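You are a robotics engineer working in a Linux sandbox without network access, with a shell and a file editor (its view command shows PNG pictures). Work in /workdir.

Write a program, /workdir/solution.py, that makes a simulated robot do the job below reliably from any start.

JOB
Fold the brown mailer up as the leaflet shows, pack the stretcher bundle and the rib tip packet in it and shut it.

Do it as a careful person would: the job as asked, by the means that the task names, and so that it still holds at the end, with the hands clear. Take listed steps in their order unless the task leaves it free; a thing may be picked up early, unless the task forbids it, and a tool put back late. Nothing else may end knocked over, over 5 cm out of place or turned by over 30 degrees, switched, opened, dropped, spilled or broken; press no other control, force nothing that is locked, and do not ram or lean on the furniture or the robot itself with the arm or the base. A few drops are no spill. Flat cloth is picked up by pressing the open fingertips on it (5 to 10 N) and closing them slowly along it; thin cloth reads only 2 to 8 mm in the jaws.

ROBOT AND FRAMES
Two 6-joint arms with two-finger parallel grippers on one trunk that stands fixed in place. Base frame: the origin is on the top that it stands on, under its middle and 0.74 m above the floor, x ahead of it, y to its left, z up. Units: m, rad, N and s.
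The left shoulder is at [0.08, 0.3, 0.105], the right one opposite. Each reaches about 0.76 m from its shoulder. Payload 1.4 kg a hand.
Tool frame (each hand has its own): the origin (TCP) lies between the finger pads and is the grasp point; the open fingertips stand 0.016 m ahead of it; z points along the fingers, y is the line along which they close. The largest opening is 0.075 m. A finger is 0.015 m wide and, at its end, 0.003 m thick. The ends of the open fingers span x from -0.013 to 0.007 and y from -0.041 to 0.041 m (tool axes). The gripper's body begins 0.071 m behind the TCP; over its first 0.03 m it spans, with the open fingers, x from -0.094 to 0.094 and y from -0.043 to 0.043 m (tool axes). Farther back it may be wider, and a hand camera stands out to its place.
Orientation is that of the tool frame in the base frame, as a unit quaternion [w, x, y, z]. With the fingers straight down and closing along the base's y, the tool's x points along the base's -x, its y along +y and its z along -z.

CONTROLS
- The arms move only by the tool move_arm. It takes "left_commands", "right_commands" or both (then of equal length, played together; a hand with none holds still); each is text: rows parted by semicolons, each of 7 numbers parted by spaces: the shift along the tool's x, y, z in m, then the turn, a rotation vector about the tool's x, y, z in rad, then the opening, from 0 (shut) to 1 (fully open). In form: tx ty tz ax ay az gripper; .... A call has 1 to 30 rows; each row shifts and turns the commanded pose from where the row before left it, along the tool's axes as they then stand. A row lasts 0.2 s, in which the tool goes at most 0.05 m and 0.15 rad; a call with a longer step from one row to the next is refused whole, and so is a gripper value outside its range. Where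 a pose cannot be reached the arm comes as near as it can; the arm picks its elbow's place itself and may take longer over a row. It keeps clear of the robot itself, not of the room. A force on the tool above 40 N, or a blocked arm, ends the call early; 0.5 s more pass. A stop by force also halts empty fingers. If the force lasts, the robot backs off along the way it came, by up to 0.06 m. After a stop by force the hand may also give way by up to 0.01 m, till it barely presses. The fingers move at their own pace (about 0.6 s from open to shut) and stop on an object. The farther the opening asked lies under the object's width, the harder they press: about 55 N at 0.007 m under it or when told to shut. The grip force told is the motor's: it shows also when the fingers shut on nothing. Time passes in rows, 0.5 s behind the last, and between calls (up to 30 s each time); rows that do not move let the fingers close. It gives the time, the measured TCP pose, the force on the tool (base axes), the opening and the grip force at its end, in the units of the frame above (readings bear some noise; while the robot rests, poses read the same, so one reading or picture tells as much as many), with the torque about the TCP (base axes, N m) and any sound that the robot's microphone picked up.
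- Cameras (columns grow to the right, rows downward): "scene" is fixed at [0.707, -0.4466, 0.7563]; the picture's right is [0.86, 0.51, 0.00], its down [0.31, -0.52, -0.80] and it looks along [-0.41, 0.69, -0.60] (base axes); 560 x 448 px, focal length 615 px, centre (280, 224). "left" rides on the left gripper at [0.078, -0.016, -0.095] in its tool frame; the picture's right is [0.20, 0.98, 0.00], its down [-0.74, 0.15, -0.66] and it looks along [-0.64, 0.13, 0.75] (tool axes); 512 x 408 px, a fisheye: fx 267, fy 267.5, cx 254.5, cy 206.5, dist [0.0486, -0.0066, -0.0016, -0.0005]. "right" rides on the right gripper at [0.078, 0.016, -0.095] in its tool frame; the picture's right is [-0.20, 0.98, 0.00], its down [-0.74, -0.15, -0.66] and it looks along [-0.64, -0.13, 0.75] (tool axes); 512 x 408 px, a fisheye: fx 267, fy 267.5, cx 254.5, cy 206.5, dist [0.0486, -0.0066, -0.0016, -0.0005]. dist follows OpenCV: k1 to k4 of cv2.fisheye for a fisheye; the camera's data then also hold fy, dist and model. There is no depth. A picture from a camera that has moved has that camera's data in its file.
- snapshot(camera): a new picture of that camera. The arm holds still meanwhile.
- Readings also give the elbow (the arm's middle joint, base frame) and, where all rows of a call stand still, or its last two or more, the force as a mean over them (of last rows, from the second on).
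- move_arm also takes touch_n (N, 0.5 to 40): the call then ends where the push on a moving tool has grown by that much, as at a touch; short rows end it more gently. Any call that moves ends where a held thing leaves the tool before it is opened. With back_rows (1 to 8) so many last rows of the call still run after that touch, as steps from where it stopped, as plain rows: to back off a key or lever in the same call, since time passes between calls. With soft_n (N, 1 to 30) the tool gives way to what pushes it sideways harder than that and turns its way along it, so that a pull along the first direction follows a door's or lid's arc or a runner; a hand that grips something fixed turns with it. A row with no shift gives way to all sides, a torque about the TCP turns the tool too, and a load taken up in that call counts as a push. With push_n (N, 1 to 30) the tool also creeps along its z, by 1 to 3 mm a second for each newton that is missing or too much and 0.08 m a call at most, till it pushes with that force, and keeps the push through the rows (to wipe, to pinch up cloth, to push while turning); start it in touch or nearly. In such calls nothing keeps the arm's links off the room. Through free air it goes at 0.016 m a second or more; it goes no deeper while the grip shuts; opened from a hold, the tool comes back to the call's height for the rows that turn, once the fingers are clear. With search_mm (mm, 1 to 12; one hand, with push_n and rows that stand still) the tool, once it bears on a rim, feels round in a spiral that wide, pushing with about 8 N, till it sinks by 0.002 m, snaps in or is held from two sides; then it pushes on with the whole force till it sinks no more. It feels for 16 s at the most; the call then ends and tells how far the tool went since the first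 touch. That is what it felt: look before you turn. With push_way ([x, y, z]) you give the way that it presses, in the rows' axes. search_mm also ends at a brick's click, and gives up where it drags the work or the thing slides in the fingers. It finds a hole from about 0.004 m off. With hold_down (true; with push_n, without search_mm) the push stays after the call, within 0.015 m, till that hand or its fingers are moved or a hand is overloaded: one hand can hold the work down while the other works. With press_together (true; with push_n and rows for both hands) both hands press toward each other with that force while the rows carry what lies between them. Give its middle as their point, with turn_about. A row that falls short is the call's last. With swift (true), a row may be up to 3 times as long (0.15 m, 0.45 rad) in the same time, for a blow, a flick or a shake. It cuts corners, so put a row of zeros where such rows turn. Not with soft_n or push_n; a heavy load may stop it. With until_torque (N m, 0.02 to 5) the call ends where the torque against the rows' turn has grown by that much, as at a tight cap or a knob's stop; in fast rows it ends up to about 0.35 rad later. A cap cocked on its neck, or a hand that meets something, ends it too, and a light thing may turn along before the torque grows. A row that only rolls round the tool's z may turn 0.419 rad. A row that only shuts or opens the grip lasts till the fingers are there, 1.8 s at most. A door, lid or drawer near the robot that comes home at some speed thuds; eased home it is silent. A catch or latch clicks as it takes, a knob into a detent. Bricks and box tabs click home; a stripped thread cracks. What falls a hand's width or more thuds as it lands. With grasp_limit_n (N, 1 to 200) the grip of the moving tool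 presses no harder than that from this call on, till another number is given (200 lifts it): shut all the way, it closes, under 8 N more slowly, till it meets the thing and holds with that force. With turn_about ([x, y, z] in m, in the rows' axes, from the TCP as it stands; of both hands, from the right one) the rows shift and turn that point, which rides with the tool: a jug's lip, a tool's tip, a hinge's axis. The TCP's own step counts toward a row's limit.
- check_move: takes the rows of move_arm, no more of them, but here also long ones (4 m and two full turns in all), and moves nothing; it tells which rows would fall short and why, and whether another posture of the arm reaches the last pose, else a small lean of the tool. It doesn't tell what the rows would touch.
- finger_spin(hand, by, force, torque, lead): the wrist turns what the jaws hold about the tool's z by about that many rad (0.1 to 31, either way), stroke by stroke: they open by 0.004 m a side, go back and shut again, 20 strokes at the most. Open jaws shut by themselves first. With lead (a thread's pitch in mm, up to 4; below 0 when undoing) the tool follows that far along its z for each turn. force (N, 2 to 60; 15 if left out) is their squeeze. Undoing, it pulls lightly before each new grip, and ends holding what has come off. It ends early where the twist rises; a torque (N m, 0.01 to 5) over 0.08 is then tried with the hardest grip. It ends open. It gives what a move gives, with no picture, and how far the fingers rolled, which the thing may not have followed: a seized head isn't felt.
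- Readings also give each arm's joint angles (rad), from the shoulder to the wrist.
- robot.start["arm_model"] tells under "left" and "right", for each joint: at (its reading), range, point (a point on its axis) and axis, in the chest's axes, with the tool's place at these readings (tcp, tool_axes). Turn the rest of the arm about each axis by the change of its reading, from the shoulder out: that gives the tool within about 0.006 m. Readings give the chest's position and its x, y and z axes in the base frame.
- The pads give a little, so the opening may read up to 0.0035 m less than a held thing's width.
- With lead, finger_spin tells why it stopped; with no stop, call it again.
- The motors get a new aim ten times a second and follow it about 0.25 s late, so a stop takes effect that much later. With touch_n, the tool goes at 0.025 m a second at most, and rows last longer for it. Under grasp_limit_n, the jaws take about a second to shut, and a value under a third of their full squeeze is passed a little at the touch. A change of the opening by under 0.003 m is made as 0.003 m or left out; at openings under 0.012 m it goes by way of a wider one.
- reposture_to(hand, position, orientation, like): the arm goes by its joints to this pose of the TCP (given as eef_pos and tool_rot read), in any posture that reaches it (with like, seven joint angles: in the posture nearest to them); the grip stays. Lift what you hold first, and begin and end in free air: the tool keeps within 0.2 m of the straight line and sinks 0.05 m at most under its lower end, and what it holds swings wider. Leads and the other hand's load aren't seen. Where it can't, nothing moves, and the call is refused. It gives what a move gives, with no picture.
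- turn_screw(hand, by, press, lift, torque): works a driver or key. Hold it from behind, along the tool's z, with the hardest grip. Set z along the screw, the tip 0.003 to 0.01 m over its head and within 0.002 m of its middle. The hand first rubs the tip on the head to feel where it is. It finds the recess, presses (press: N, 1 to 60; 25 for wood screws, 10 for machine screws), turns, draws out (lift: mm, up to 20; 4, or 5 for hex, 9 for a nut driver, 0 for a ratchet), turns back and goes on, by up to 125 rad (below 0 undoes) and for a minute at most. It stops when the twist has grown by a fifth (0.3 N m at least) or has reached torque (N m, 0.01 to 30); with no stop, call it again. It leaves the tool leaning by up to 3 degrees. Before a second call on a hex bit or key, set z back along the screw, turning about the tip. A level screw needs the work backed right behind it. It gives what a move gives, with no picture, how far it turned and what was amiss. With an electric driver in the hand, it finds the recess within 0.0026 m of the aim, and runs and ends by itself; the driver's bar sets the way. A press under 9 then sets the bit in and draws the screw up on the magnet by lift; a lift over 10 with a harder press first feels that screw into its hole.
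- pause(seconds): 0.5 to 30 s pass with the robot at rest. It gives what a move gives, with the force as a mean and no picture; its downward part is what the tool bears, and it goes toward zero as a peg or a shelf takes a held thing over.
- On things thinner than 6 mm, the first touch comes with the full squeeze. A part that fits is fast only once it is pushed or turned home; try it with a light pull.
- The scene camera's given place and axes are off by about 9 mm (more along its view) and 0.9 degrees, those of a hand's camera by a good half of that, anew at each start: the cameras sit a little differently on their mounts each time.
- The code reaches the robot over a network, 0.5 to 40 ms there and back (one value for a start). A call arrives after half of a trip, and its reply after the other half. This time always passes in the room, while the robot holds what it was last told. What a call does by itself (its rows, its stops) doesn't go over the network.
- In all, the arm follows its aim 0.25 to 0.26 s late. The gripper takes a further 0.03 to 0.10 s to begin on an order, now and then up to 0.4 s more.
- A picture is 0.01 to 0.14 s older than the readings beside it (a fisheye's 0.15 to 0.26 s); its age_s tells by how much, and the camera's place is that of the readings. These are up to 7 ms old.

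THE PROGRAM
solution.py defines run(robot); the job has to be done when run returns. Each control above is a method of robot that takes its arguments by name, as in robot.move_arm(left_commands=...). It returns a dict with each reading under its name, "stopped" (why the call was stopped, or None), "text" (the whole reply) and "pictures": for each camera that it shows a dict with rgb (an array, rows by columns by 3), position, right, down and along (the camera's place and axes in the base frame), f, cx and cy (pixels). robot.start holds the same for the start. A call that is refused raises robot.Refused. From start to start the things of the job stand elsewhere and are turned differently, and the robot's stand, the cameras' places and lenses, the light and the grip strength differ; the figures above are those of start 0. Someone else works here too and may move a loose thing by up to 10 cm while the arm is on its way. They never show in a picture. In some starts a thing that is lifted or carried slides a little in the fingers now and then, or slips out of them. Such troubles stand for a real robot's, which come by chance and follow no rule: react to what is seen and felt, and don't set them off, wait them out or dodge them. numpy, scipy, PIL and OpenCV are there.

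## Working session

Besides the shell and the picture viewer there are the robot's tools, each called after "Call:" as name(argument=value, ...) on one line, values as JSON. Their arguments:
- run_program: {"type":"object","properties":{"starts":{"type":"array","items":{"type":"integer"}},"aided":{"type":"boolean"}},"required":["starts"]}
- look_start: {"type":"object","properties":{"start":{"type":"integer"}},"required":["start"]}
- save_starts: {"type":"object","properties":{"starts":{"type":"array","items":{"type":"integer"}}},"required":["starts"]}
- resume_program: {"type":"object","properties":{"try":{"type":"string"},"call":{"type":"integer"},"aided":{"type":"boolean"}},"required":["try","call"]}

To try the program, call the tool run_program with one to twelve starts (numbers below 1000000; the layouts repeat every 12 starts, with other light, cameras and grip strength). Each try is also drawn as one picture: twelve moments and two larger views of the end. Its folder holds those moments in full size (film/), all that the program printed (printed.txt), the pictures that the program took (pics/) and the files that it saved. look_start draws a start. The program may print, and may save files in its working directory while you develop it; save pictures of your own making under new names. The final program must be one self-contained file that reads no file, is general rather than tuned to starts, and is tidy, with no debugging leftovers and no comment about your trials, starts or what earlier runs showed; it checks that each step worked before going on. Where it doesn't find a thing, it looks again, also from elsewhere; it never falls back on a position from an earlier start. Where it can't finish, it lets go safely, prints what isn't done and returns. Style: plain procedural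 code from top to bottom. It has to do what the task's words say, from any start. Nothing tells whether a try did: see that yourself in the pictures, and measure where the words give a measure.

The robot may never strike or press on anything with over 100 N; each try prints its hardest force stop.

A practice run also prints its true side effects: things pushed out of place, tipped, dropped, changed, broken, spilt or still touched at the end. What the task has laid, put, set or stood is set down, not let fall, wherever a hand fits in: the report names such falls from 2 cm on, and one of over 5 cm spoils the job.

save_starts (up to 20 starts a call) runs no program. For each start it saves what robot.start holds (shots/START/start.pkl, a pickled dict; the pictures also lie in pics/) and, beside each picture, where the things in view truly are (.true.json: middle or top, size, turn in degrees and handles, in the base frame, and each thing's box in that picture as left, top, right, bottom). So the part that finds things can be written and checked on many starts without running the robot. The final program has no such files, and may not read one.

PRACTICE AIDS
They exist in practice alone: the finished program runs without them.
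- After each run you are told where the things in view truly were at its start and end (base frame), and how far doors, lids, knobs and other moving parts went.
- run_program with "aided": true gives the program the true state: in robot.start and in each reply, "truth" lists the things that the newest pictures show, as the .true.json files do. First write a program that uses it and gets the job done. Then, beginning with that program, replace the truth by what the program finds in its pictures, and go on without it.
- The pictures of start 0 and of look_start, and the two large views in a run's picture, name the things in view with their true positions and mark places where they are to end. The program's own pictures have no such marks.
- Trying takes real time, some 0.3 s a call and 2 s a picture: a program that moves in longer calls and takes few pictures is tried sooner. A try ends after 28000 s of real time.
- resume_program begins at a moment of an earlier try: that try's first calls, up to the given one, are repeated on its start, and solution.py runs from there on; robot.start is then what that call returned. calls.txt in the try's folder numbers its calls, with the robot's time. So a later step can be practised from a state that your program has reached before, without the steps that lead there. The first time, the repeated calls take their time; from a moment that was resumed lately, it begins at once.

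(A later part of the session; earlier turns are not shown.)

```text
truly, at the end (base frame, m): brown mailer middle [0.278, 0.022, 0.002], turned 87.0 degrees; stretcher bundle middle [0.299, 0.031, 0.012], turned -93.0 degrees; rib tip packet middle [0.252, 0.04, 0.013], turned -93.0 degrees; goods board middle [0.133, 0.558, 0.005], turned 12.0 degrees; brown mailer right wall top middle [0.283, 0.12, 0.065], turned to 81.4 degrees (shut 90.0, open 0.0); brown mailer right outer wall middle [0.283, 0.123, 0.033], turned to 89.6 degrees (shut 90.0, open 0.0); brown mailer right inner wall middle [0.283, 0.116, 0.035], turned to 97.9 degrees (shut 90.0, open 0.0); brown mailer right lid wing middle [0.281, 0.112, 0.039], turned to 89.1 degrees (shut 90.0, open 0.0)
truly, parts that move: brown mailer right inner wall turns from 90 (shut) to 0 (open) degrees: 0 at the start, 0 to 109.8 on the way, 97.9 at the end; brown mailer right front ear turns from 90 (shut) to 0 (open) degrees: -0 at the start, -27.3 to 172 on the way, 89.5 at the end; brown mailer right wall top turns from 90 (shut) to 0 (open) degrees: 0 at the start, 0 to 99.4 on the way, 81.4 at the end; brown mailer right outer wall turns from 90 (shut) to 0 (open) degrees: -0 at the start, -0.6 to 90.4 on the way, 89.6 at the end; brown mailer right back ear turns from 90 (shut) to 0 (open) degrees: 0 at the start, -3.5 to 172 on the way, 89.5 at the end; brown mailer front wall turns from 90 (shut) to 0 (open) degrees: 0 at the start, -2.6 to 147.7 on the way, 89.2 at the end; brown mailer back wall turns from 90 (shut) to 0 (open) degrees: -0 at the start, -0.2 to 143.9 on the way, 91.2 at the end; brown mailer right lid wing turns from 90 (shut) to 0 (open) degrees: 0 at the start, 0 to 172 on the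 way, 89.1 at the end
all done 359 []

start 231: the program ran to its end; ended at 911 s after 381 calls; force stops 0; side effects: none; picture: runs/101_start231/film.png
truly, at the start (base frame, m): brown mailer middle [0.202, 0.228, 0.002], turned 82.0 degrees; stretcher bundle middle [0.144, 0.534, 0.018], turned -124.0 degrees; brown mailer inside top [0.198, 0.228, 0.003], turned 82.0 degrees; rib tip packet middle [0.228, 0.649, 0.019], turned 147.0 degrees; brown mailer right front ear middle [0.302, 0.337, 0.002], turned to -0.0 degrees (shut 90.0, open 0.0); brown mailer front wall middle [0.286, 0.216, 0.002], turned to 0.0 degrees (shut 90.0, open 0.0); brown mailer right outer wall middle [0.22, 0.359, 0.002], turned to -0.0 degrees (shut 90.0, open 0.0); brown mailer right wall top middle [0.225, 0.394, 0.002], turned to 0.0 degrees (shut 90.0, open 0.0); brown mailer right inner wall middle [0.229, 0.428, 0.002], turned to 0.0 degrees (shut 90.0, open 0.0); brown mailer left front ear middle [0.269, 0.096, 0.002], turned to -0.0 degrees (shut 90.0, open 0.0); brown mailer right back ear middle [0.135, 0.36, 0.002], turned to 0.0 degrees (shut 90.0, open 0.0); brown mailer back wall middle [0.117, 0.24, 0.002], turned to -0.0 degrees (shut 90.0, open 0.0); brown mailer left outer wall middle [0.184, 0.097, 0.002], turned to -0.0 degrees (shut 90.0, open 0.0); brown mailer left wall top middle [0.179, 0.062, 0.002], turned to 0.0 degrees (shut 90.0, open 0.0); brown mailer left back ear middle [0.102, 0.119, 0.002], turned to 0.0 degrees (shut 90.0, open 0.0); brown mailer left inner wall middle [0.174, 0.028, 0.002], turned to 0.0 degrees (shut 90.0, open 0.0)
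truly, at the end (base frame, m): brown mailer middle [0.282, 0.031, 0.002], turned 88.0 degrees; stretcher bundle middle [0.306, 0.025, 0.012], turned 87.0 degrees; rib tip packet middle [0.261, 0.053, 0.013], turned -95.0 degrees; goods board middle [0.17, 0.57, 0.005], turned 144.0 degrees; brown mailer right wall top middle [0.286, 0.129, 0.065], turned to 83.3 degrees (shut 90.0, open 0.0); brown mailer right outer wall middle [0.286, 0.132, 0.033], turned to 89.6 degrees (shut 90.0, open 0.0); brown mailer right inner wall middle [0.286, 0.125, 0.034], turned to 96.0 degrees (shut 90.0, open 0.0); brown mailer right lid wing middle [0.285, 0.121, 0.039], turned to 89.1 degrees (shut 90.0, open 0.0)
truly, parts that move: brown mailer right front ear turns from 90 (shut) to 0 (open) degrees: -0 at the start, -28 to 172 on the way, 89.5 at the end; brown mailer front wall turns from 90 (shut) to 0 (open) degrees: 0 at the start, -2.6 to 148.5 on the way, 89.2 at the end; brown mailer right outer wall turns from 90 (shut) to 0 (open) degrees: -0 at the start, -0.9 to 90.4 on the way, 89.6 at the end; brown mailer right wall top turns from 90 (shut) to 0 (open) degrees: 0 at the start, 0 to 99.5 on the way, 83.3 at the end; brown mailer right inner wall turns from 90 (shut) to 0 (open) degrees: 0 at the start, 0 to 107.6 on the way, 96 at the end; brown mailer left front ear turns from 90 (shut) to 0 (open) degrees: -0 at the start, -28 to 172 on the way, 89.5 at the end; brown mailer right back ear turns from 90 (shut) to 0 (open) degrees: 0 at the start, -3.5 to 172 on the way, 89.5 at the end; brown mailer back wall turns from 90 (shut) to 0 (open) degrees: -0 at the start, -0.1 to 143.8 on the way, 91.2 at the end
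all done 381 []

start 232: the program ran to its end; ended at 915 s after 376 calls; force stops 0; side effects: none; picture: runs/101_start232/film.png
truly, at the start (base frame, m): brown mailer middle [0.231, 0.214, 0.002], turned 75.0 degrees; stretcher bundle middle [0.092, 0.596, 0.018], turned 126.0 degrees; brown mailer inside top [0.227, 0.215, 0.003], turned 75.0 degrees; rib tip packet middle [0.172, 0.478, 0.019], turned 37.0 degrees; brown mailer right front ear middle [0.344, 0.31, 0.002], turned to -0.0 degrees (shut 90.0, open 0.0); brown mailer front wall middle [0.314, 0.192, 0.002], turned to 0.0 degrees (shut 90.0, open 0.0); brown mailer right outer wall middle [0.265, 0.342, 0.002], turned to -0.0 degrees (shut 90.0, open 0.0); brown mailer right wall top middle [0.274, 0.376, 0.002], turned to 0.0 degrees (shut 90.0, open 0.0); brown mailer right inner wall middle [0.283, 0.409, 0.002], turned to 0.0 degrees (shut 90.0, open 0.0); brown mailer right back ear middle [0.181, 0.353, 0.002], turned to 0.0 degrees (shut 90.0, open 0.0); brown mailer left front ear middle [0.281, 0.075, 0.002], turned to -0.0 degrees (shut 90.0, open 0.0); brown mailer back wall middle [0.148, 0.236, 0.002], turned to -0.0 degrees (shut 90.0, open 0.0); brown mailer left outer wall middle [0.197, 0.086, 0.002], turned to -0.0 degrees (shut 90.0, open 0.0); brown mailer right lid wing middle [0.096, 0.366, 0.002], turned to 0.0 degrees (shut 90.0, open 0.0); brown mailer left wall top middle [0.188, 0.052, 0.002], turned to 0.0 degrees (shut 90.0, open 0.0); brown mailer left back ear middle [0.119, 0.118, 0.002], turned to 0.0 degrees (shut 90.0, open 0.0)
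truly, at the end (base frame, m): brown mailer middle [0.279, 0.026, 0.002], turned 86.0 degrees; stretcher bundle middle [0.298, 0.025, 0.012], turned -94.0 degrees; rib tip packet middle [0.254, 0.044, 0.013], turned -94.0 degrees; goods board middle [0.117, 0.559, 0.005], turned 34.0 degrees; brown mailer right wall top middle [0.285, 0.124, 0.065], turned to 82.9 degrees (shut 90.0, open 0.0); brown mailer right outer wall middle [0.285, 0.127, 0.033], turned to 89.6 degrees (shut 90.0, open 0.0); brown mailer right inner wall middle [0.285, 0.12, 0.034], turned to 96.4 degrees (shut 90.0, open 0.0); brown mailer right lid wing middle [0.283, 0.116, 0.039], turned to 89.1 degrees (shut 90.0, open 0.0)
truly, parts that move: brown mailer right front ear turns from 90 (shut) to 0 (open) degrees: -0 at the start, -27.8 to 172 on the way, 89.5 at the end; brown mailer front wall turns from 90 (shut) to 0 (open) degrees: 0 at the start, -3.1 to 148.3 on the way, 89.2 at the end; brown mailer right outer wall turns from 90 (shut) to 0 (open) degrees: -0 at the start, -0.8 to 90.4 on the way, 89.6 at the end; brown mailer right wall top turns from 90 (shut) to 0 (open) degrees: 0 at the start, 0 to 99.5 on the way, 82.9 at the end; brown mailer right inner wall turns from 90 (shut) to 0 (open) degrees: 0 at the start, 0 to 110.2 on the way, 96.4 at the end; brown mailer right back ear turns from 90 (shut) to 0 (open) degrees: 0 at the start, -4.1 to 172 on the way, 89.5 at the end; brown mailer left front ear turns from 90 (shut) to 0 (open) degrees: -0 at the start, -27.8 to 172 on the way, 89.5 at the end; brown mailer back wall turns from 90 (shut) to 0 (open) degrees: -0 at the start, -0.4 to 143.2 on the way, 91.2 at the end
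all done 376 []

start 233: the program ran to its end; ended at 929 s after 391 calls; force stops 0; side effects: none; picture: runs/101_start233/film.png
truly, at the start (base frame, m): brown mailer middle [0.166, 0.118, 0.002], turned 87.0 degrees; stretcher bundle middle [0.071, 0.634, 0.018], turned 77.0 degrees; brown mailer inside top [0.162, 0.118, 0.003], turned 87.0 degrees; rib tip packet middle [0.034, 0.496, 0.019], turned -12.0 degrees; brown mailer right front ear middle [0.258, 0.234, 0.002], turned to -0.0 degrees (shut 90.0, open 0.0); brown mailer right inner wall middle [0.178, 0.319, 0.002], turned to 0.0 degrees (shut 90.0, open 0.0); brown mailer right wall top middle [0.176, 0.285, 0.002], turned to 0.0 degrees (shut 90.0, open 0.0); brown mailer right outer wall middle [0.174, 0.25, 0.002], turned to -0.0 degrees (shut 90.0, open 0.0); brown mailer front wall middle [0.251, 0.113, 0.002], turned to 0.0 degrees (shut 90.0, open 0.0); brown mailer right back ear middle [0.09, 0.244, 0.002], turned to 0.0 degrees (shut 90.0, open 0.0); brown mailer left inner wall middle [0.154, -0.084, 0.002], turned to 0.0 degrees (shut 90.0, open 0.0); brown mailer left front ear middle [0.243, -0.008, 0.002], turned to -0.0 degrees (shut 90.0, open 0.0); brown mailer left wall top middle [0.156, -0.049, 0.002], turned to 0.0 degrees (shut 90.0, open 0.0); brown mailer back wall middle [0.081, 0.123, 0.002], turned to -0.0 degrees (shut 90.0, open 0.0); brown mailer left outer wall middle [0.158, -0.015, 0.002], turned to -0.0 degrees (shut 90.0, open 0.0); brown mailer right lid wing middle [0.004, 0.24, 0.002], turned to 0.0 degrees (shut 90.0, open 0.0)
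truly, at the end (base frame, m): brown mailer middle [0.262, 0.026, 0.002], turned 88.0 degrees; stretcher bundle middle [0.283, 0.025, 0.012], turned -92.0 degrees; rib tip packet middle [0.238, 0.052, 0.013], turned 85.0 degrees; goods board middle [0.059, 0.591, 0.005], turned -15.0 degrees; brown mailer right wall top middle [0.266, 0.123, 0.065], turned to 82.2 degrees (shut 90.0, open 0.0); brown mailer right outer wall middle [0.266, 0.127, 0.033], turned to 89.6 degrees (shut 90.0, open 0.0); brown mailer right inner wall middle [0.266, 0.119, 0.034], turned to 97.1 degrees (shut 90.0, open 0.0); brown mailer right lid wing middle [0.264, 0.115, 0.039], turned to 89.1 degrees (shut 90.0, open 0.0)
truly, parts that move: brown mailer right front ear turns from 90 (shut) to 0 (open) degrees: -0 at the start, -27.8 to 172 on the way, 89.5 at the end; brown mailer right inner wall turns from 90 (shut) to 0 (open) degrees: 0 at the start, 0 to 104.7 on the way, 97.1 at the end; brown mailer right wall top turns from 90 (shut) to 0 (open) degrees: 0 at the start, 0 to 99.5 on the way, 82.2 at the end; brown mailer right outer wall turns from 90 (shut) to 0 (open) degrees: -0 at the start, -0.7 to 90.4 on the way, 89.6 at the end; brown mailer front wall turns from 90 (shut) to 0 (open) degrees: 0 at the start, -2.9 to 148.3 on the way, 89.2 at the end; brown mailer right back ear turns from 90 (shut) to 0 (open) degrees: 0 at the start, -3.5 to 172 on the way, 89.5 at the end; brown mailer left inner wall turns from 90 (shut) to 0 (open) degrees: 0 at the start, 0 to 109.7 on the way, 97.1 at the end; brown mailer left front ear turns from 90 (shut) to 0 (open) degrees: -0 at the start, -27.8 to 172 on the way, 89.5 at the end
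all done 391 []

start 234: the program ran to its end; ended at 908 s after 382 calls; force stops 0; side effects: none; picture: runs/101_start234/film.png
truly, at the start (base frame, m): brown mailer middle [0.213, 0.127, 0.002], turned 96.0 degrees; stretcher bundle middle [0.155, 0.599, 0.018], turned 43.0 degrees; brown mailer inside top [0.209, 0.126, 0.003], turned 96.0 degrees; rib tip packet middle [0.048, 0.504, 0.019], turned -46.0 degrees; brown mailer right front ear middle [0.284, 0.257, 0.002], turned to -0.0 degrees (shut 90.0, open 0.0); brown mailer front wall middle [0.298, 0.136, 0.002], turned to 0.0 degrees (shut 90.0, open 0.0); brown mailer right outer wall middle [0.199, 0.258, 0.002], turned to -0.0 degrees (shut 90.0, open 0.0); brown mailer right wall top middle [0.195, 0.293, 0.002], turned to 0.0 degrees (shut 90.0, open 0.0); brown mailer right inner wall middle [0.191, 0.327, 0.002], turned to 0.0 degrees (shut 90.0, open 0.0); brown mailer left inner wall middle [0.235, -0.074, 0.002], turned to 0.0 degrees (shut 90.0, open 0.0); brown mailer right back ear middle [0.116, 0.238, 0.002], turned to 0.0 degrees (shut 90.0, open 0.0); brown mailer left front ear middle [0.31, 0.015, 0.002], turned to -0.0 degrees (shut 90.0, open 0.0); brown mailer left wall top middle [0.232, -0.04, 0.002], turned to 0.0 degrees (shut 90.0, open 0.0); brown mailer back wall middle [0.128, 0.117, 0.002], turned to -0.0 degrees (shut 90.0, open 0.0); brown mailer left outer wall middle [0.228, -0.005, 0.002], turned to -0.0 degrees (shut 90.0, open 0.0); brown mailer right lid wing middle [0.032, 0.22, 0.002], turned to 0.0 degrees (shut 90.0, open 0.0)
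truly, at the end (base frame, m): brown mailer middle [0.284, 0.03, 0.002], turned 93.0 degrees; stretcher bundle middle [0.301, 0.031, 0.012], turned -87.0 degrees; rib tip packet middle [0.256, 0.049, 0.013], turned 90.0 degrees; goods board middle [0.128, 0.576, 0.005], turned -48.0 degrees; brown mailer right wall top middle [0.279, 0.127, 0.065], turned to 82.9 degrees (shut 90.0, open 0.0); brown mailer right outer wall middle [0.278, 0.13, 0.033], turned to 89.6 degrees (shut 90.0, open 0.0); brown mailer right inner wall middle [0.279, 0.123, 0.034], turned to 96.4 degrees (shut 90.0, open 0.0); brown mailer right lid wing middle [0.278, 0.119, 0.039], turned to 89.1 degrees (shut 90.0, open 0.0)
truly, parts that move: brown mailer right front ear turns from 90 (shut) to 0 (open) degrees: -0 at the start, -27.8 to 172 on the way, 89.5 at the end; brown mailer front wall turns from 90 (shut) to 0 (open) degrees: 0 at the start, -2.8 to 148.4 on the way, 89.2 at the end; brown mailer right outer wall turns from 90 (shut) to 0 (open) degrees: -0 at the start, -0.9 to 90.4 on the way, 89.6 at the end; brown mailer right wall top turns from 90 (shut) to 0 (open) degrees: 0 at the start, 0 to 99.5 on the way, 82.9 at the end; brown mailer right inner wall turns from 90 (shut) to 0 (open) degrees: 0 at the start, 0 to 102.2 on the way, 96.4 at the end; brown mailer left inner wall turns from 90 (shut) to 0 (open) degrees: 0 at the start, 0 to 110.7 on the way, 97.3 at the end; brown mailer right back ear turns from 90 (shut) to 0 (open) degrees: 0 at the start, -3 to 172 on the way, 89.5 at the end; brown mailer left front ear turns from 90 (shut) to 0 (open) degrees: -0 at the start, -27.8 to 172 on the way, 89.5 at the end
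all done 382 []

start 235: the program ran to its end; ended at 962 s after 397 calls; force stops 0; side effects: none; picture: runs/101_start235/film.png
truly, at the start (base frame, m): brown mailer middle [0.179, 0.129, 0.002], turned 113.0 degrees; stretcher bundle middle [0.109, 0.504, 0.018], turned -178.0 degrees; brown mailer inside top [0.176, 0.128, 0.003], turned 113.0 degrees; rib tip packet middle [0.252, 0.505, 0.019], turned 93.0 degrees; brown mailer right front ear middle [0.21, 0.274, 0.002], turned to -0.0 degrees (shut 90.0, open 0.0); brown mailer front wall middle [0.258, 0.162, 0.002], turned to 0.0 degrees (shut 90.0, open 0.0); brown mailer left front ear middle [0.304, 0.05, 0.002], turned to -0.0 degrees (shut 90.0, open 0.0); brown mailer right outer wall middle [0.128, 0.251, 0.002], turned to -0.0 degrees (shut 90.0, open 0.0); brown mailer left inner wall middle [0.258, -0.056, 0.002], turned to 0.0 degrees (shut 90.0, open 0.0); brown mailer right wall top middle [0.114, 0.283, 0.002], turned to 0.0 degrees (shut 90.0, open 0.0); brown mailer right inner wall middle [0.101, 0.315, 0.002], turned to 0.0 degrees (shut 90.0, open 0.0); brown mailer left wall top middle [0.244, -0.025, 0.002], turned to 0.0 degrees (shut 90.0, open 0.0); goods board middle [0.154, 0.504, 0.005], turned 90.0 degrees; brown mailer left outer wall middle [0.231, 0.007, 0.002], turned to -0.0 degrees (shut 90.0, open 0.0); brown mailer right back ear middle [0.055, 0.208, 0.002], turned to 0.0 degrees (shut 90.0, open 0.0); brown mailer back wall middle [0.1, 0.096, 0.002], turned to -0.0 degrees (shut 90.0, open 0.0)
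truly, at the end (base frame, m): brown mailer middle [0.292, 0.027, 0.002], turned 88.0 degrees; stretcher bundle middle [0.311, 0.031, 0.012], turned -91.0 degrees; rib tip packet middle [0.266, 0.042, 0.013], turned -90.0 degrees; goods board middle [0.154, 0.504, 0.005], turned 90.0 degrees; brown mailer right wall top middle [0.296, 0.124, 0.065], turned to 82.3 degrees (shut 90.0, open 0.0); brown mailer right outer wall middle [0.296, 0.128, 0.033], turned to 89.6 degrees (shut 90.0, open 0.0); brown mailer right inner wall middle [0.296, 0.121, 0.034], turned to 97.0 degrees (shut 90.0, open 0.0); brown mailer right lid wing middle [0.295, 0.117, 0.039], turned to 89.4 degrees (shut 90.0, open 0.0)
truly, parts that move: brown mailer right front ear turns from 90 (shut) to 0 (open) degrees: -0 at the start, -27.1 to 172 on the way, 89.5 at the end; brown mailer front wall turns from 90 (shut) to 0 (open) degrees: 0 at the start, -3 to 147.6 on the way, 89.2 at the end; brown mailer left front ear turns from 90 (shut) to 0 (open) degrees: -0 at the start, -27.1 to 172 on the way, 89.5 at the end; brown mailer right outer wall turns from 90 (shut) to 0 (open) degrees: -0 at the start, -0.7 to 90.4 on the way, 89.6 at the end; brown mailer left inner wall turns from 90 (shut) to 0 (open) degrees: 0 at the start, 0 to 111.8 on the way, 96.4 at the end; brown mailer right wall top turns from 90 (shut) to 0 (open) degrees: 0 at the start, -0.1 to 99.4 on the way, 82.3 at the end; brown mailer right inner wall turns from 90 (shut) to 0 (open) degrees: 0 at the start, 0 to 110.4 on the way, 97 at the end; brown mailer left wall top turns from 90 (shut) to 0 (open) degrees: 0 at the start, -0.2 to 97.7 on the way, 82.9 at the end
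all done 397 []

start 236: the program ran to its end; ended at 945 s after 397 calls; force stops 0; side effects: none; picture: runs/101_start236/film.png
truly, at the start (base frame, m): brown mailer middle [0.236, 0.198, 0.002], turned 77.0 degrees; stretcher bundle middle [0.196, 0.577, 0.018], turned 160.0 degrees; brown mailer inside top [0.232, 0.199, 0.003], turned 77.0 degrees; rib tip packet middle [0.329, 0.523, 0.019], turned 71.0 degrees; goods board middle [0.238, 0.56, 0.005], turned 68.0 degrees; white tray middle [-0.145, 0.665, 0.015], turned 90.0 degrees; brown mailer right lid wing middle [0.097, 0.347, 0.002], turned to 0.0 degrees (shut 90.0, open 0.0); brown mailer right inner wall middle [0.283, 0.395, 0.002], turned to 0.0 degrees (shut 90.0, open 0.0); brown mailer right back ear middle [0.182, 0.336, 0.002], turned to 0.0 degrees (shut 90.0, open 0.0); brown mailer right wall top middle [0.275, 0.361, 0.002], turned to 0.0 degrees (shut 90.0, open 0.0); brown mailer right outer wall middle [0.267, 0.327, 0.002], turned to -0.0 degrees (shut 90.0, open 0.0); brown mailer left inner wall middle [0.19, 0.002, 0.002], turned to 0.0 degrees (shut 90.0, open 0.0); buffer spring middle [0.1, 1.025, 0.022], turned 90.0 degrees; brown mailer left front ear middle [0.29, 0.061, 0.002], turned to -0.0 degrees (shut 90.0, open 0.0); red rosette middle [0.165, 1.025, 0.021], turned 90.0 degrees; brown mailer left wall top middle [0.197, 0.036, 0.002], turned to 0.0 degrees (shut 90.0, open 0.0)
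truly, at the end (base frame, m): brown mailer middle [0.283, 0.023, 0.002], turned 87.0 degrees; stretcher bundle middle [0.303, 0.024, 0.012], turned -93.0 degrees; rib tip packet middle [0.258, 0.044, 0.013], turned -94.0 degrees; goods board middle [0.238, 0.56, 0.005], turned 68.0 degrees; brown mailer right wall top middle [0.287, 0.121, 0.065], turned to 81.4 degrees (shut 90.0, open 0.0); brown mailer right outer wall middle [0.287, 0.124, 0.033], turned to 89.6 degrees (shut 90.0, open 0.0); brown mailer right inner wall middle [0.287, 0.117, 0.035], turned to 97.9 degrees (shut 90.0, open 0.0); brown mailer right lid wing middle [0.286, 0.113, 0.039], turned to 89.1 degrees (shut 90.0, open 0.0)
truly, parts that move: brown mailer right lid wing turns from 90 (shut) to 0 (open) degrees: 0 at the start, 0 to 172 on the way, 89.1 at the end; brown mailer right inner wall turns from 90 (shut) to 0 (open) degrees: 0 at the start, 0 to 109.7 on the way, 97.9 at the end; brown mailer right back ear turns from 90 (shut) to 0 (open) degrees: 0 at the start, -3.9 to 172 on the way, 89.5 at the end; brown mailer right wall top turns from 90 (shut) to 0 (open) degrees: 0 at the start, 0 to 98.9 on the way, 81.4 at the end; brown mailer right outer wall turns from 90 (shut) to 0 (open) degrees: -0 at the start, -0.8 to 90.4 on the way, 89.6 at the end; brown mailer left inner wall turns from 90 (shut) to 0 (open) degrees: 0 at the start, 0 to 110.1 on the way, 94.7 at the end; brown mailer left front ear turns from 90 (shut) to 0 (open) degrees: -0 at the start, -25.7 to 172 on the way, 89.5 at the end; brown mailer left wall top turns from 90 (shut) to 0 (open) degrees: 0 at the start, -0.2 to 99.4 on the way, 84.6 at the end
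all done 397 ['341 the right wing: the fold of the right wing has not held.']

start 237: the program ran to its end; ended at 939 s after 400 calls; force stops 0; side effects: none; picture: runs/101_start237/film.png
truly, at the start (base frame, m): brown mailer middle [0.242, 0.159, 0.002], turned 69.0 degrees; stretcher bundle middle [0.211, 0.468, 0.018], turned -124.0 degrees; brown mailer inside top [0.238, 0.16, 0.003], turned 69.0 degrees; rib tip packet middle [0.296, 0.584, 0.019], turned 147.0 degrees; brown mailer right front ear middle [0.364, 0.242, 0.002], turned to -0.0 degrees (shut 90.0, open 0.0); brown mailer right wall top middle [0.302, 0.315, 0.002], turned to 0.0 degrees (shut 90.0, open 0.0); brown mailer right inner wall middle [0.314, 0.347, 0.002], turned to 0.0 degrees (shut 90.0, open 0.0); brown mailer right outer wall middle [0.289, 0.282, 0.002], turned to -0.0 degrees (shut 90.0, open 0.0); brown mailer front wall middle [0.322, 0.128, 0.002], turned to 0.0 degrees (shut 90.0, open 0.0); brown mailer right back ear middle [0.207, 0.302, 0.002], turned to 0.0 degrees (shut 90.0, open 0.0); brown mailer back wall middle [0.162, 0.189, 0.002], turned to -0.0 degrees (shut 90.0, open 0.0); goods board middle [0.238, 0.505, 0.005], turned 144.0 degrees; brown mailer right lid wing middle [0.124, 0.324, 0.002], turned to 0.0 degrees (shut 90.0, open 0.0); brown mailer left front ear middle [0.278, 0.015, 0.002], turned to -0.0 degrees (shut 90.0, open 0.0); brown mailer lid middle [0.084, 0.219, 0.002], turned to -0.0 degrees (shut 90.0, open 0.0); brown mailer left outer wall middle [0.195, 0.035, 0.002], turned to -0.0 degrees (shut 90.0, open 0.0)
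truly, at the end (base frame, m): brown mailer middle [0.286, 0.029, 0.002], turned 88.0 degrees; stretcher bundle middle [0.307, 0.022, 0.012], turned 89.0 degrees; rib tip packet middle [0.262, 0.048, 0.013], turned 86.0 degrees; goods board middle [0.238, 0.505, 0.005], turned 144.0 degrees; brown mailer right wall top middle [0.289, 0.127, 0.065], turned to 82.5 degrees (shut 90.0, open 0.0); brown mailer right outer wall middle [0.29, 0.13, 0.033], turned to 89.6 degrees (shut 90.0, open 0.0); brown mailer right inner wall middle [0.289, 0.123, 0.034], turned to 96.8 degrees (shut 90.0, open 0.0); brown mailer right lid wing middle [0.288, 0.119, 0.039], turned to 89.1 degrees (shut 90.0, open 0.0); white tray middle [-0.145, 0.565, 0.015], turned 90.0 degrees
truly, parts that move: brown mailer right front ear turns from 90 (shut) to 0 (open) degrees: -0 at the start, -27.8 to 172 on the way, 89.5 at the end; brown mailer right wall top turns from 90 (shut) to 0 (open) degrees: 0 at the start, 0 to 99.3 on the way, 82.5 at the end; brown mailer right inner wall turns from 90 (shut) to 0 (open) degrees: 0 at the start, 0 to 109.5 on the way, 96.8 at the end; brown mailer right outer wall turns from 90 (shut) to 0 (open) degrees: -0 at the start, -0.6 to 90.4 on the way, 89.6 at the end; brown mailer front wall turns from 90 (shut) to 0 (open) degrees: 0 at the start, -2.9 to 148.2 on the way, 89.2 at the end; brown mailer right back ear turns from 90 (shut) to 0 (open) degrees: 0 at the start, -4.2 to 172 on the way, 89.5 at the end; brown mailer back wall turns from 90 (shut) to 0 (open) degrees: -0 at the start, -0.3 to 144.3 on the way, 91.2 at the end; brown mailer right lid wing turns from 90 (shut) to 0 (open) degrees: 0 at the start, 0 to 172 on the way, 89.1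 at the end
all done 400 ['95 the back wall: the left hand has no hold of the card.', '215 the left flap: the fold of the left outer has not held.']

start 238: the program ran to its end; ended at 962 s after 402 calls; force stops 0; side effects: spares box left dust is still touched; picture: runs/101_start238/film.png
truly, at the start (base frame, m): brown mailer middle [0.238, -0.134, 0.002], turned 110.0 degrees; stretcher bundle middle [0.125, 0.153, 0.018], turned -172.0 degrees; brown mailer inside top [0.234, -0.135, 0.003], turned 110.0 degrees; rib tip packet middle [0.267, 0.168, 0.019], turned 99.0 degrees; brown mailer left front ear middle [0.359, -0.219, 0.002], turned to -0.0 degrees (shut 90.0, open 0.0); brown mailer left inner wall middle [0.307, -0.323, 0.002], turned to 0.0 degrees (shut 90.0, open 0.0); brown mailer left wall top middle [0.295, -0.291, 0.002], turned to 0.0 degrees (shut 90.0, open 0.0); brown mailer left outer wall middle [0.283, -0.258, 0.002], turned to -0.0 degrees (shut 90.0, open 0.0); brown mailer left back ear middle [0.201, -0.276, 0.002], turned to 0.0 degrees (shut 90.0, open 0.0); brown mailer front wall middle [0.318, -0.104, 0.002], turned to 0.0 degrees (shut 90.0, open 0.0); goods board middle [0.17, 0.158, 0.005], turned 96.0 degrees; brown mailer back wall middle [0.157, -0.163, 0.002], turned to -0.0 degrees (shut 90.0, open 0.0); brown mailer left lid wing middle [0.117, -0.298, 0.002], turned to 0.0 degrees (shut 90.0, open 0.0); brown mailer right front ear middle [0.275, 0.009, 0.002], turned to -0.0 degrees (shut 90.0, open 0.0); brown mailer right inner wall middle [0.169, 0.056, 0.002], turned to 0.0 degrees (shut 90.0, open 0.0); brown mailer lid middle [0.079, -0.192, 0.002], turned to -0.0 degrees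 (shut 90.0, open 0.0)
truly, at the end (base frame, m): goods board middle [0.17, 0.158, 0.005], turned 96.0 degrees
truly, parts that move: brown mailer left front ear turns from 90 (shut) to 0 (open) degrees: -0 at the start, -23.8 to 172 on the way, 89.5 at the end; brown mailer left inner wall turns from 90 (shut) to 0 (open) degrees: 0 at the start, 0 to 109.8 on the way, 97.3 at the end; brown mailer left wall top turns from 90 (shut) to 0 (open) degrees: 0 at the start, -0.1 to 99.6 on the way, 81.9 at the end; brown mailer left outer wall turns from 90 (shut) to 0 (open) degrees: -0 at the start, -0.8 to 90.4 on the way, 89.6 at the end; brown mailer left back ear turns from 90 (shut) to 0 (open) degrees: 0 at the start, -5.1 to 172 on the way, 89.5 at the end; brown mailer front wall turns from 90 (shut) to 0 (open) degrees: 0 at the start, -3.6 to 146.6 on the way, 90.1 at the end; brown mailer back wall turns from 90 (shut) to 0 (open) degrees: -0 at the start, -0.8 to 143.5 on the way, 89.8 at the end; brown mailer left lid wing turns from 90 (shut) to 0 (open) degrees: 0 at the start, -0.7 to 172 on the way, 111.1 at the end
FAILED in the lid: Failed('the mailer is nowhere to be seen') 402 ['378 the lid: the lid did not come down.']
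```

```bash
cd /workdir; grep -n "== 12" -A70 runs/101_start238/log.txt | cut -c1-230; tail -30 runs/101_start238/calls.txt | cut -c1-200
```

```text
181:339 == 12 the left wing done t=821 box 284,-24,0 th -20 |fw=91 bw=89 lt=63? Lfe=90 Lbe=90? Low=90 Lwt=83 Liw=96 Llw=89? Rfe=90 Rbe=90? Row=90 Rwt=82 Riw=98 Rlw=88
182-   place [0. 0. 0.] 0 0
183-   341 S 305/339 m0.10 moved 8 err [0 0 0] -0.2 
184-   345 S 375/423 m0.12 moved 0 err [0 0 0] -0.2 
185-   347 L 158/191 m0.00 moved 8 err [-7  4  0] 2.0  dq [-0.2 -0.1 -0.1 -0.2  0.6  0.4]
186-348 arc box 278,-33,0 th 1 |l=6 lt=86 | l tip [-28  13 161] err [ 0 -2  7] 1deg w55.8
187-349 follow [0. 0. 0.] box 278,-33,0 th 1 |l=10 lt=101 | l tip [-11  17 150] err [ 3  2 -1] 2deg w51.9
188-350 follow [-0.9  0.   0.5] box 278,-33,0 th 1 |lt=110 | l tip [ -4  17 142] err [ 2  2 -3] 2deg w51.9
189-351 follow [-1.6  0.1  1.1] box 278,-33,0 th 1 |l=11 lt=116 | l tip [ -1  17 134] err [-2  2 -2] 1deg w51.9
190-352 follow [-1.4 -0.1  1.3] box 278,-33,0 th 1 |lt=123 | l tip [  1  17 127] err [-6  1 -2] 1deg w52.3
191-353 follow [-0.5 -0.4  1.2] box 278,-33,0 th 1 | | l tip [  0  16 118] err [-11   1  -2] 2deg w52.3
192-354 follow [ 1.2 -0.4  0.9] box 294,-32,0 th 1 |l=5 lt=118 | l tip [  6  17 106] err [-8  2 -6] 2deg w50.3
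193-355 follow [2.2 0.  2.1] box 299,-32,0 th 2 |l=10 | l tip [ 15  17 102] err [-5  2 -1] 1deg w50.7
194-   356 S 199/212 m0.21 moved 29 err [0 0 0] -1.3 l+7 lt-6
195-357 follow [0. 0. 0.] box 310,-35,0 th 0 |l=15 lt=119 | l tip [ 0 19 97] err [-19   4  -3] 4deg w49.9
196-   lid angle 38 r 51
197-358 follow [ 2.6 -0.3  0.2] box 318,-37,0 th 0 |l=20 | l tip [11 17 92] err [-10   1   1] 2deg w49.9
198-   lid angle 49 r 56
199-359 follow [ 4.  -0.5 -0.2] box 326,-39,0 th 0 |l=25 | l tip [21 14 87] err [-3 -1  3] 0deg w49.9
200-   lid angle 59 r 62
201-360 follow [ 4.3 -0.5 -0.9] box 327,-39,0 th 0 |l=30 | l tip [23 14 83] err [-1 -1  4] 0deg w49.9
202-   lid angle 62 r 64
203-361 follow [ 4.4 -0.8 -1.9] box 327,-39,0 th 0 |l=32 | l tip [25 14 81] err [-1 -1  6] 1deg w49.9
204-   lid angle 64 r 65
205-362 follow [ 4.4 -1.3 -3.5] box 327,-39,0 th 0 | | l tip [25 14 80] err [-1 -1  6] 0deg w49.9
206-   lid angle 65 r 65
207-   363 S 143/156 m0.06 moved 29 err [1 1 0] -0.6 lt-5
208-   lid angle 47 r 41
209-  ! 364 stopped stopped in row 12 (left hand): the held thing left the tool; the commanded pose is now the measured one
210-365 follow [0. 0. 0.] box 338,-38,0 th 3 |l=18 lt=123 | l tip [-4 24 87] err [-18   8 -11] 7deg w48.4
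211-   lid angle 43 r 42
212-366 follow [ 2.2 -0.8  1.8] box 349,-39,0 th 4 | | l tip [ 6 22 86] err [-9  7 -4] 3deg w48.4
213-   lid angle 52 r 49
214-367 follow [ 3.3 -2.   2.1] box 353,-42,0 th 4 |l=25 | l tip [12 20 82] err [-6  4 -1] 3deg w48.4
215-   lid angle 58 r 53
216-368 follow [ 4.  -3.1  1.9] box 355,-44,0 th 4 |l=28 | l tip [15 18 80] err [-4  2  2] 2deg w48.4
217-   lid angle 61 r 56
218-369 follow [ 4.5 -4.   1.3] box 356,-45,0 th 5 |l=31 | l tip [17 16 77] err [-2  1  3] 2deg w48.4
219-   lid angle 64 r 58
220-370 follow [ 4.7 -4.6  0.4] box 357,-45,0 th 5 | | l tip [18 16 77] err [-2  0  3] 2deg w48.4
221-   lid angle 64 r 58
222-   371 S 135/153 m0.07 moved 32 err [ 2 -1  0] 0.4 l+3 lt-10
223-   lid angle 42 r 35
224-372 follow [0. 0. 0.] box 365,-43,0 th 9 |l=18 | l tip [-9 24 87] err [-18   9 -10] 7deg w48.4
225-   lid angle 38 r 38
226-373 follow [ 2.3 -0.7  1.3] box 373,-45,0 th 9 |l=20 | l tip [ 0 21 86] err [-10   6  -4] 3deg w48.0
227-   lid angle 47 r 44
228-374 follow [ 3.7 -1.6  1.6] box 376,-46,0 th 10 |l=24 | l tip [ 5 20 83] err [-7  5  0] 3deg w48.4
229-   lid angle 54 r 48
230-375 follow [ 4.7 -2.8  1.3] box 384,-49,0 th 10 |l=27 | l tip [13 16 80] err [-1  1  2] 2deg w48.4
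231-   lid angle 60 r 54
232-376 follow [ 4.8 -3.3  0.7] box 384,-50,0 th 11 |l=31 | l tip [14 16 78] err [-1  0  3] 2deg w48.4
233-   lid angle 62 r 55
234-377 follow [ 4.9 -3.7  0.1] box 384,-50,0 th 11 | | l tip [14 16 77] err [-1  0  2] 2deg w48.4
235-   lid angle 63 r 54
236-   378 S 149/171 m0.07 moved 25 err [0 0 0] -1.2 lt-12
237-   lid angle 45 r 36
238-Trouble with the lid: the lid did not come down.
239-378 FAILED box 384,-50,0 th 11 |fw=90 bw=91 l=31 lt=123 Lfe=90 Lbe=90 Low=90 Lwt=83 Liw=96 Llw=88 Rfe=90? Rbe=90? Row=90? Rwt=82 Riw=98? Rlw=88 | l tip [-9 23 77] err [-1  0  2] 2deg w48.4 | r tip [-220 -435  116] err [-1  2  
240-   385 S NOT FOUND 0/1 m0.33 0/1 m0.33 0/1 m0.00 0/1 m0.33 0/1 m0.07
241-   388 L NOT FOUND 19/28 m0.49 17/59 m0.42 18/42 m0.21
242-   393 R NOT FOUND 0/1 m0.89 0/1 m0.89 84/170 m0.19
243-   397 L NOT FOUND 0/1 m0.96 0/1 m0.96 0/1 m0.31
244-   401 R NOT FOUND 0/1 m0.75 0/1 m0.75 53/110 m0.41
245-Traceback (most recent call last):
246-  File "solution.py", line 2149, in practice
247-    D.tag=step[0]; attempt(*step); save('%d %s'%(k,step[0]))
248-                   ~~~~~~~^^^^^^^
249-  File "solution.py", line 2070, in attempt
250-    find_mailer(*names)
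251-    ~~~~~~~~~~~^^^^^^^^
373 884.9 s move_arm
374 886.2 s move_arm
375 887.4 s move_arm
376 888.4 s move_arm
377 889.1 s move_arm
378 889.1 s snapshot
379 892.3 s move_arm
380 893.6 s move_arm
381 899.9 s move_arm
382 900.5 s reposture_to
383 901.3 s reposture_to
384 902.0 s reposture_to
385 902.0 s snapshot
386 911.1 s move_arm
387 912.2 s move_arm
388 912.2 s snapshot
389 920.5 s move_arm
390 921.6 s move_arm
391 922.3 s reposture_to
392 927.6 s move_arm
393 927.6 s snapshot
394 933.4 s move_arm
395 940.2 s move_arm
396 941.1 s move_arm
397 941.2 s snapshot
398 948.5 s move_arm
399 950.4 s move_arm
400 956.5 s move_arm
401 956.5 s snapshot
402 962.3 s move_arm
```

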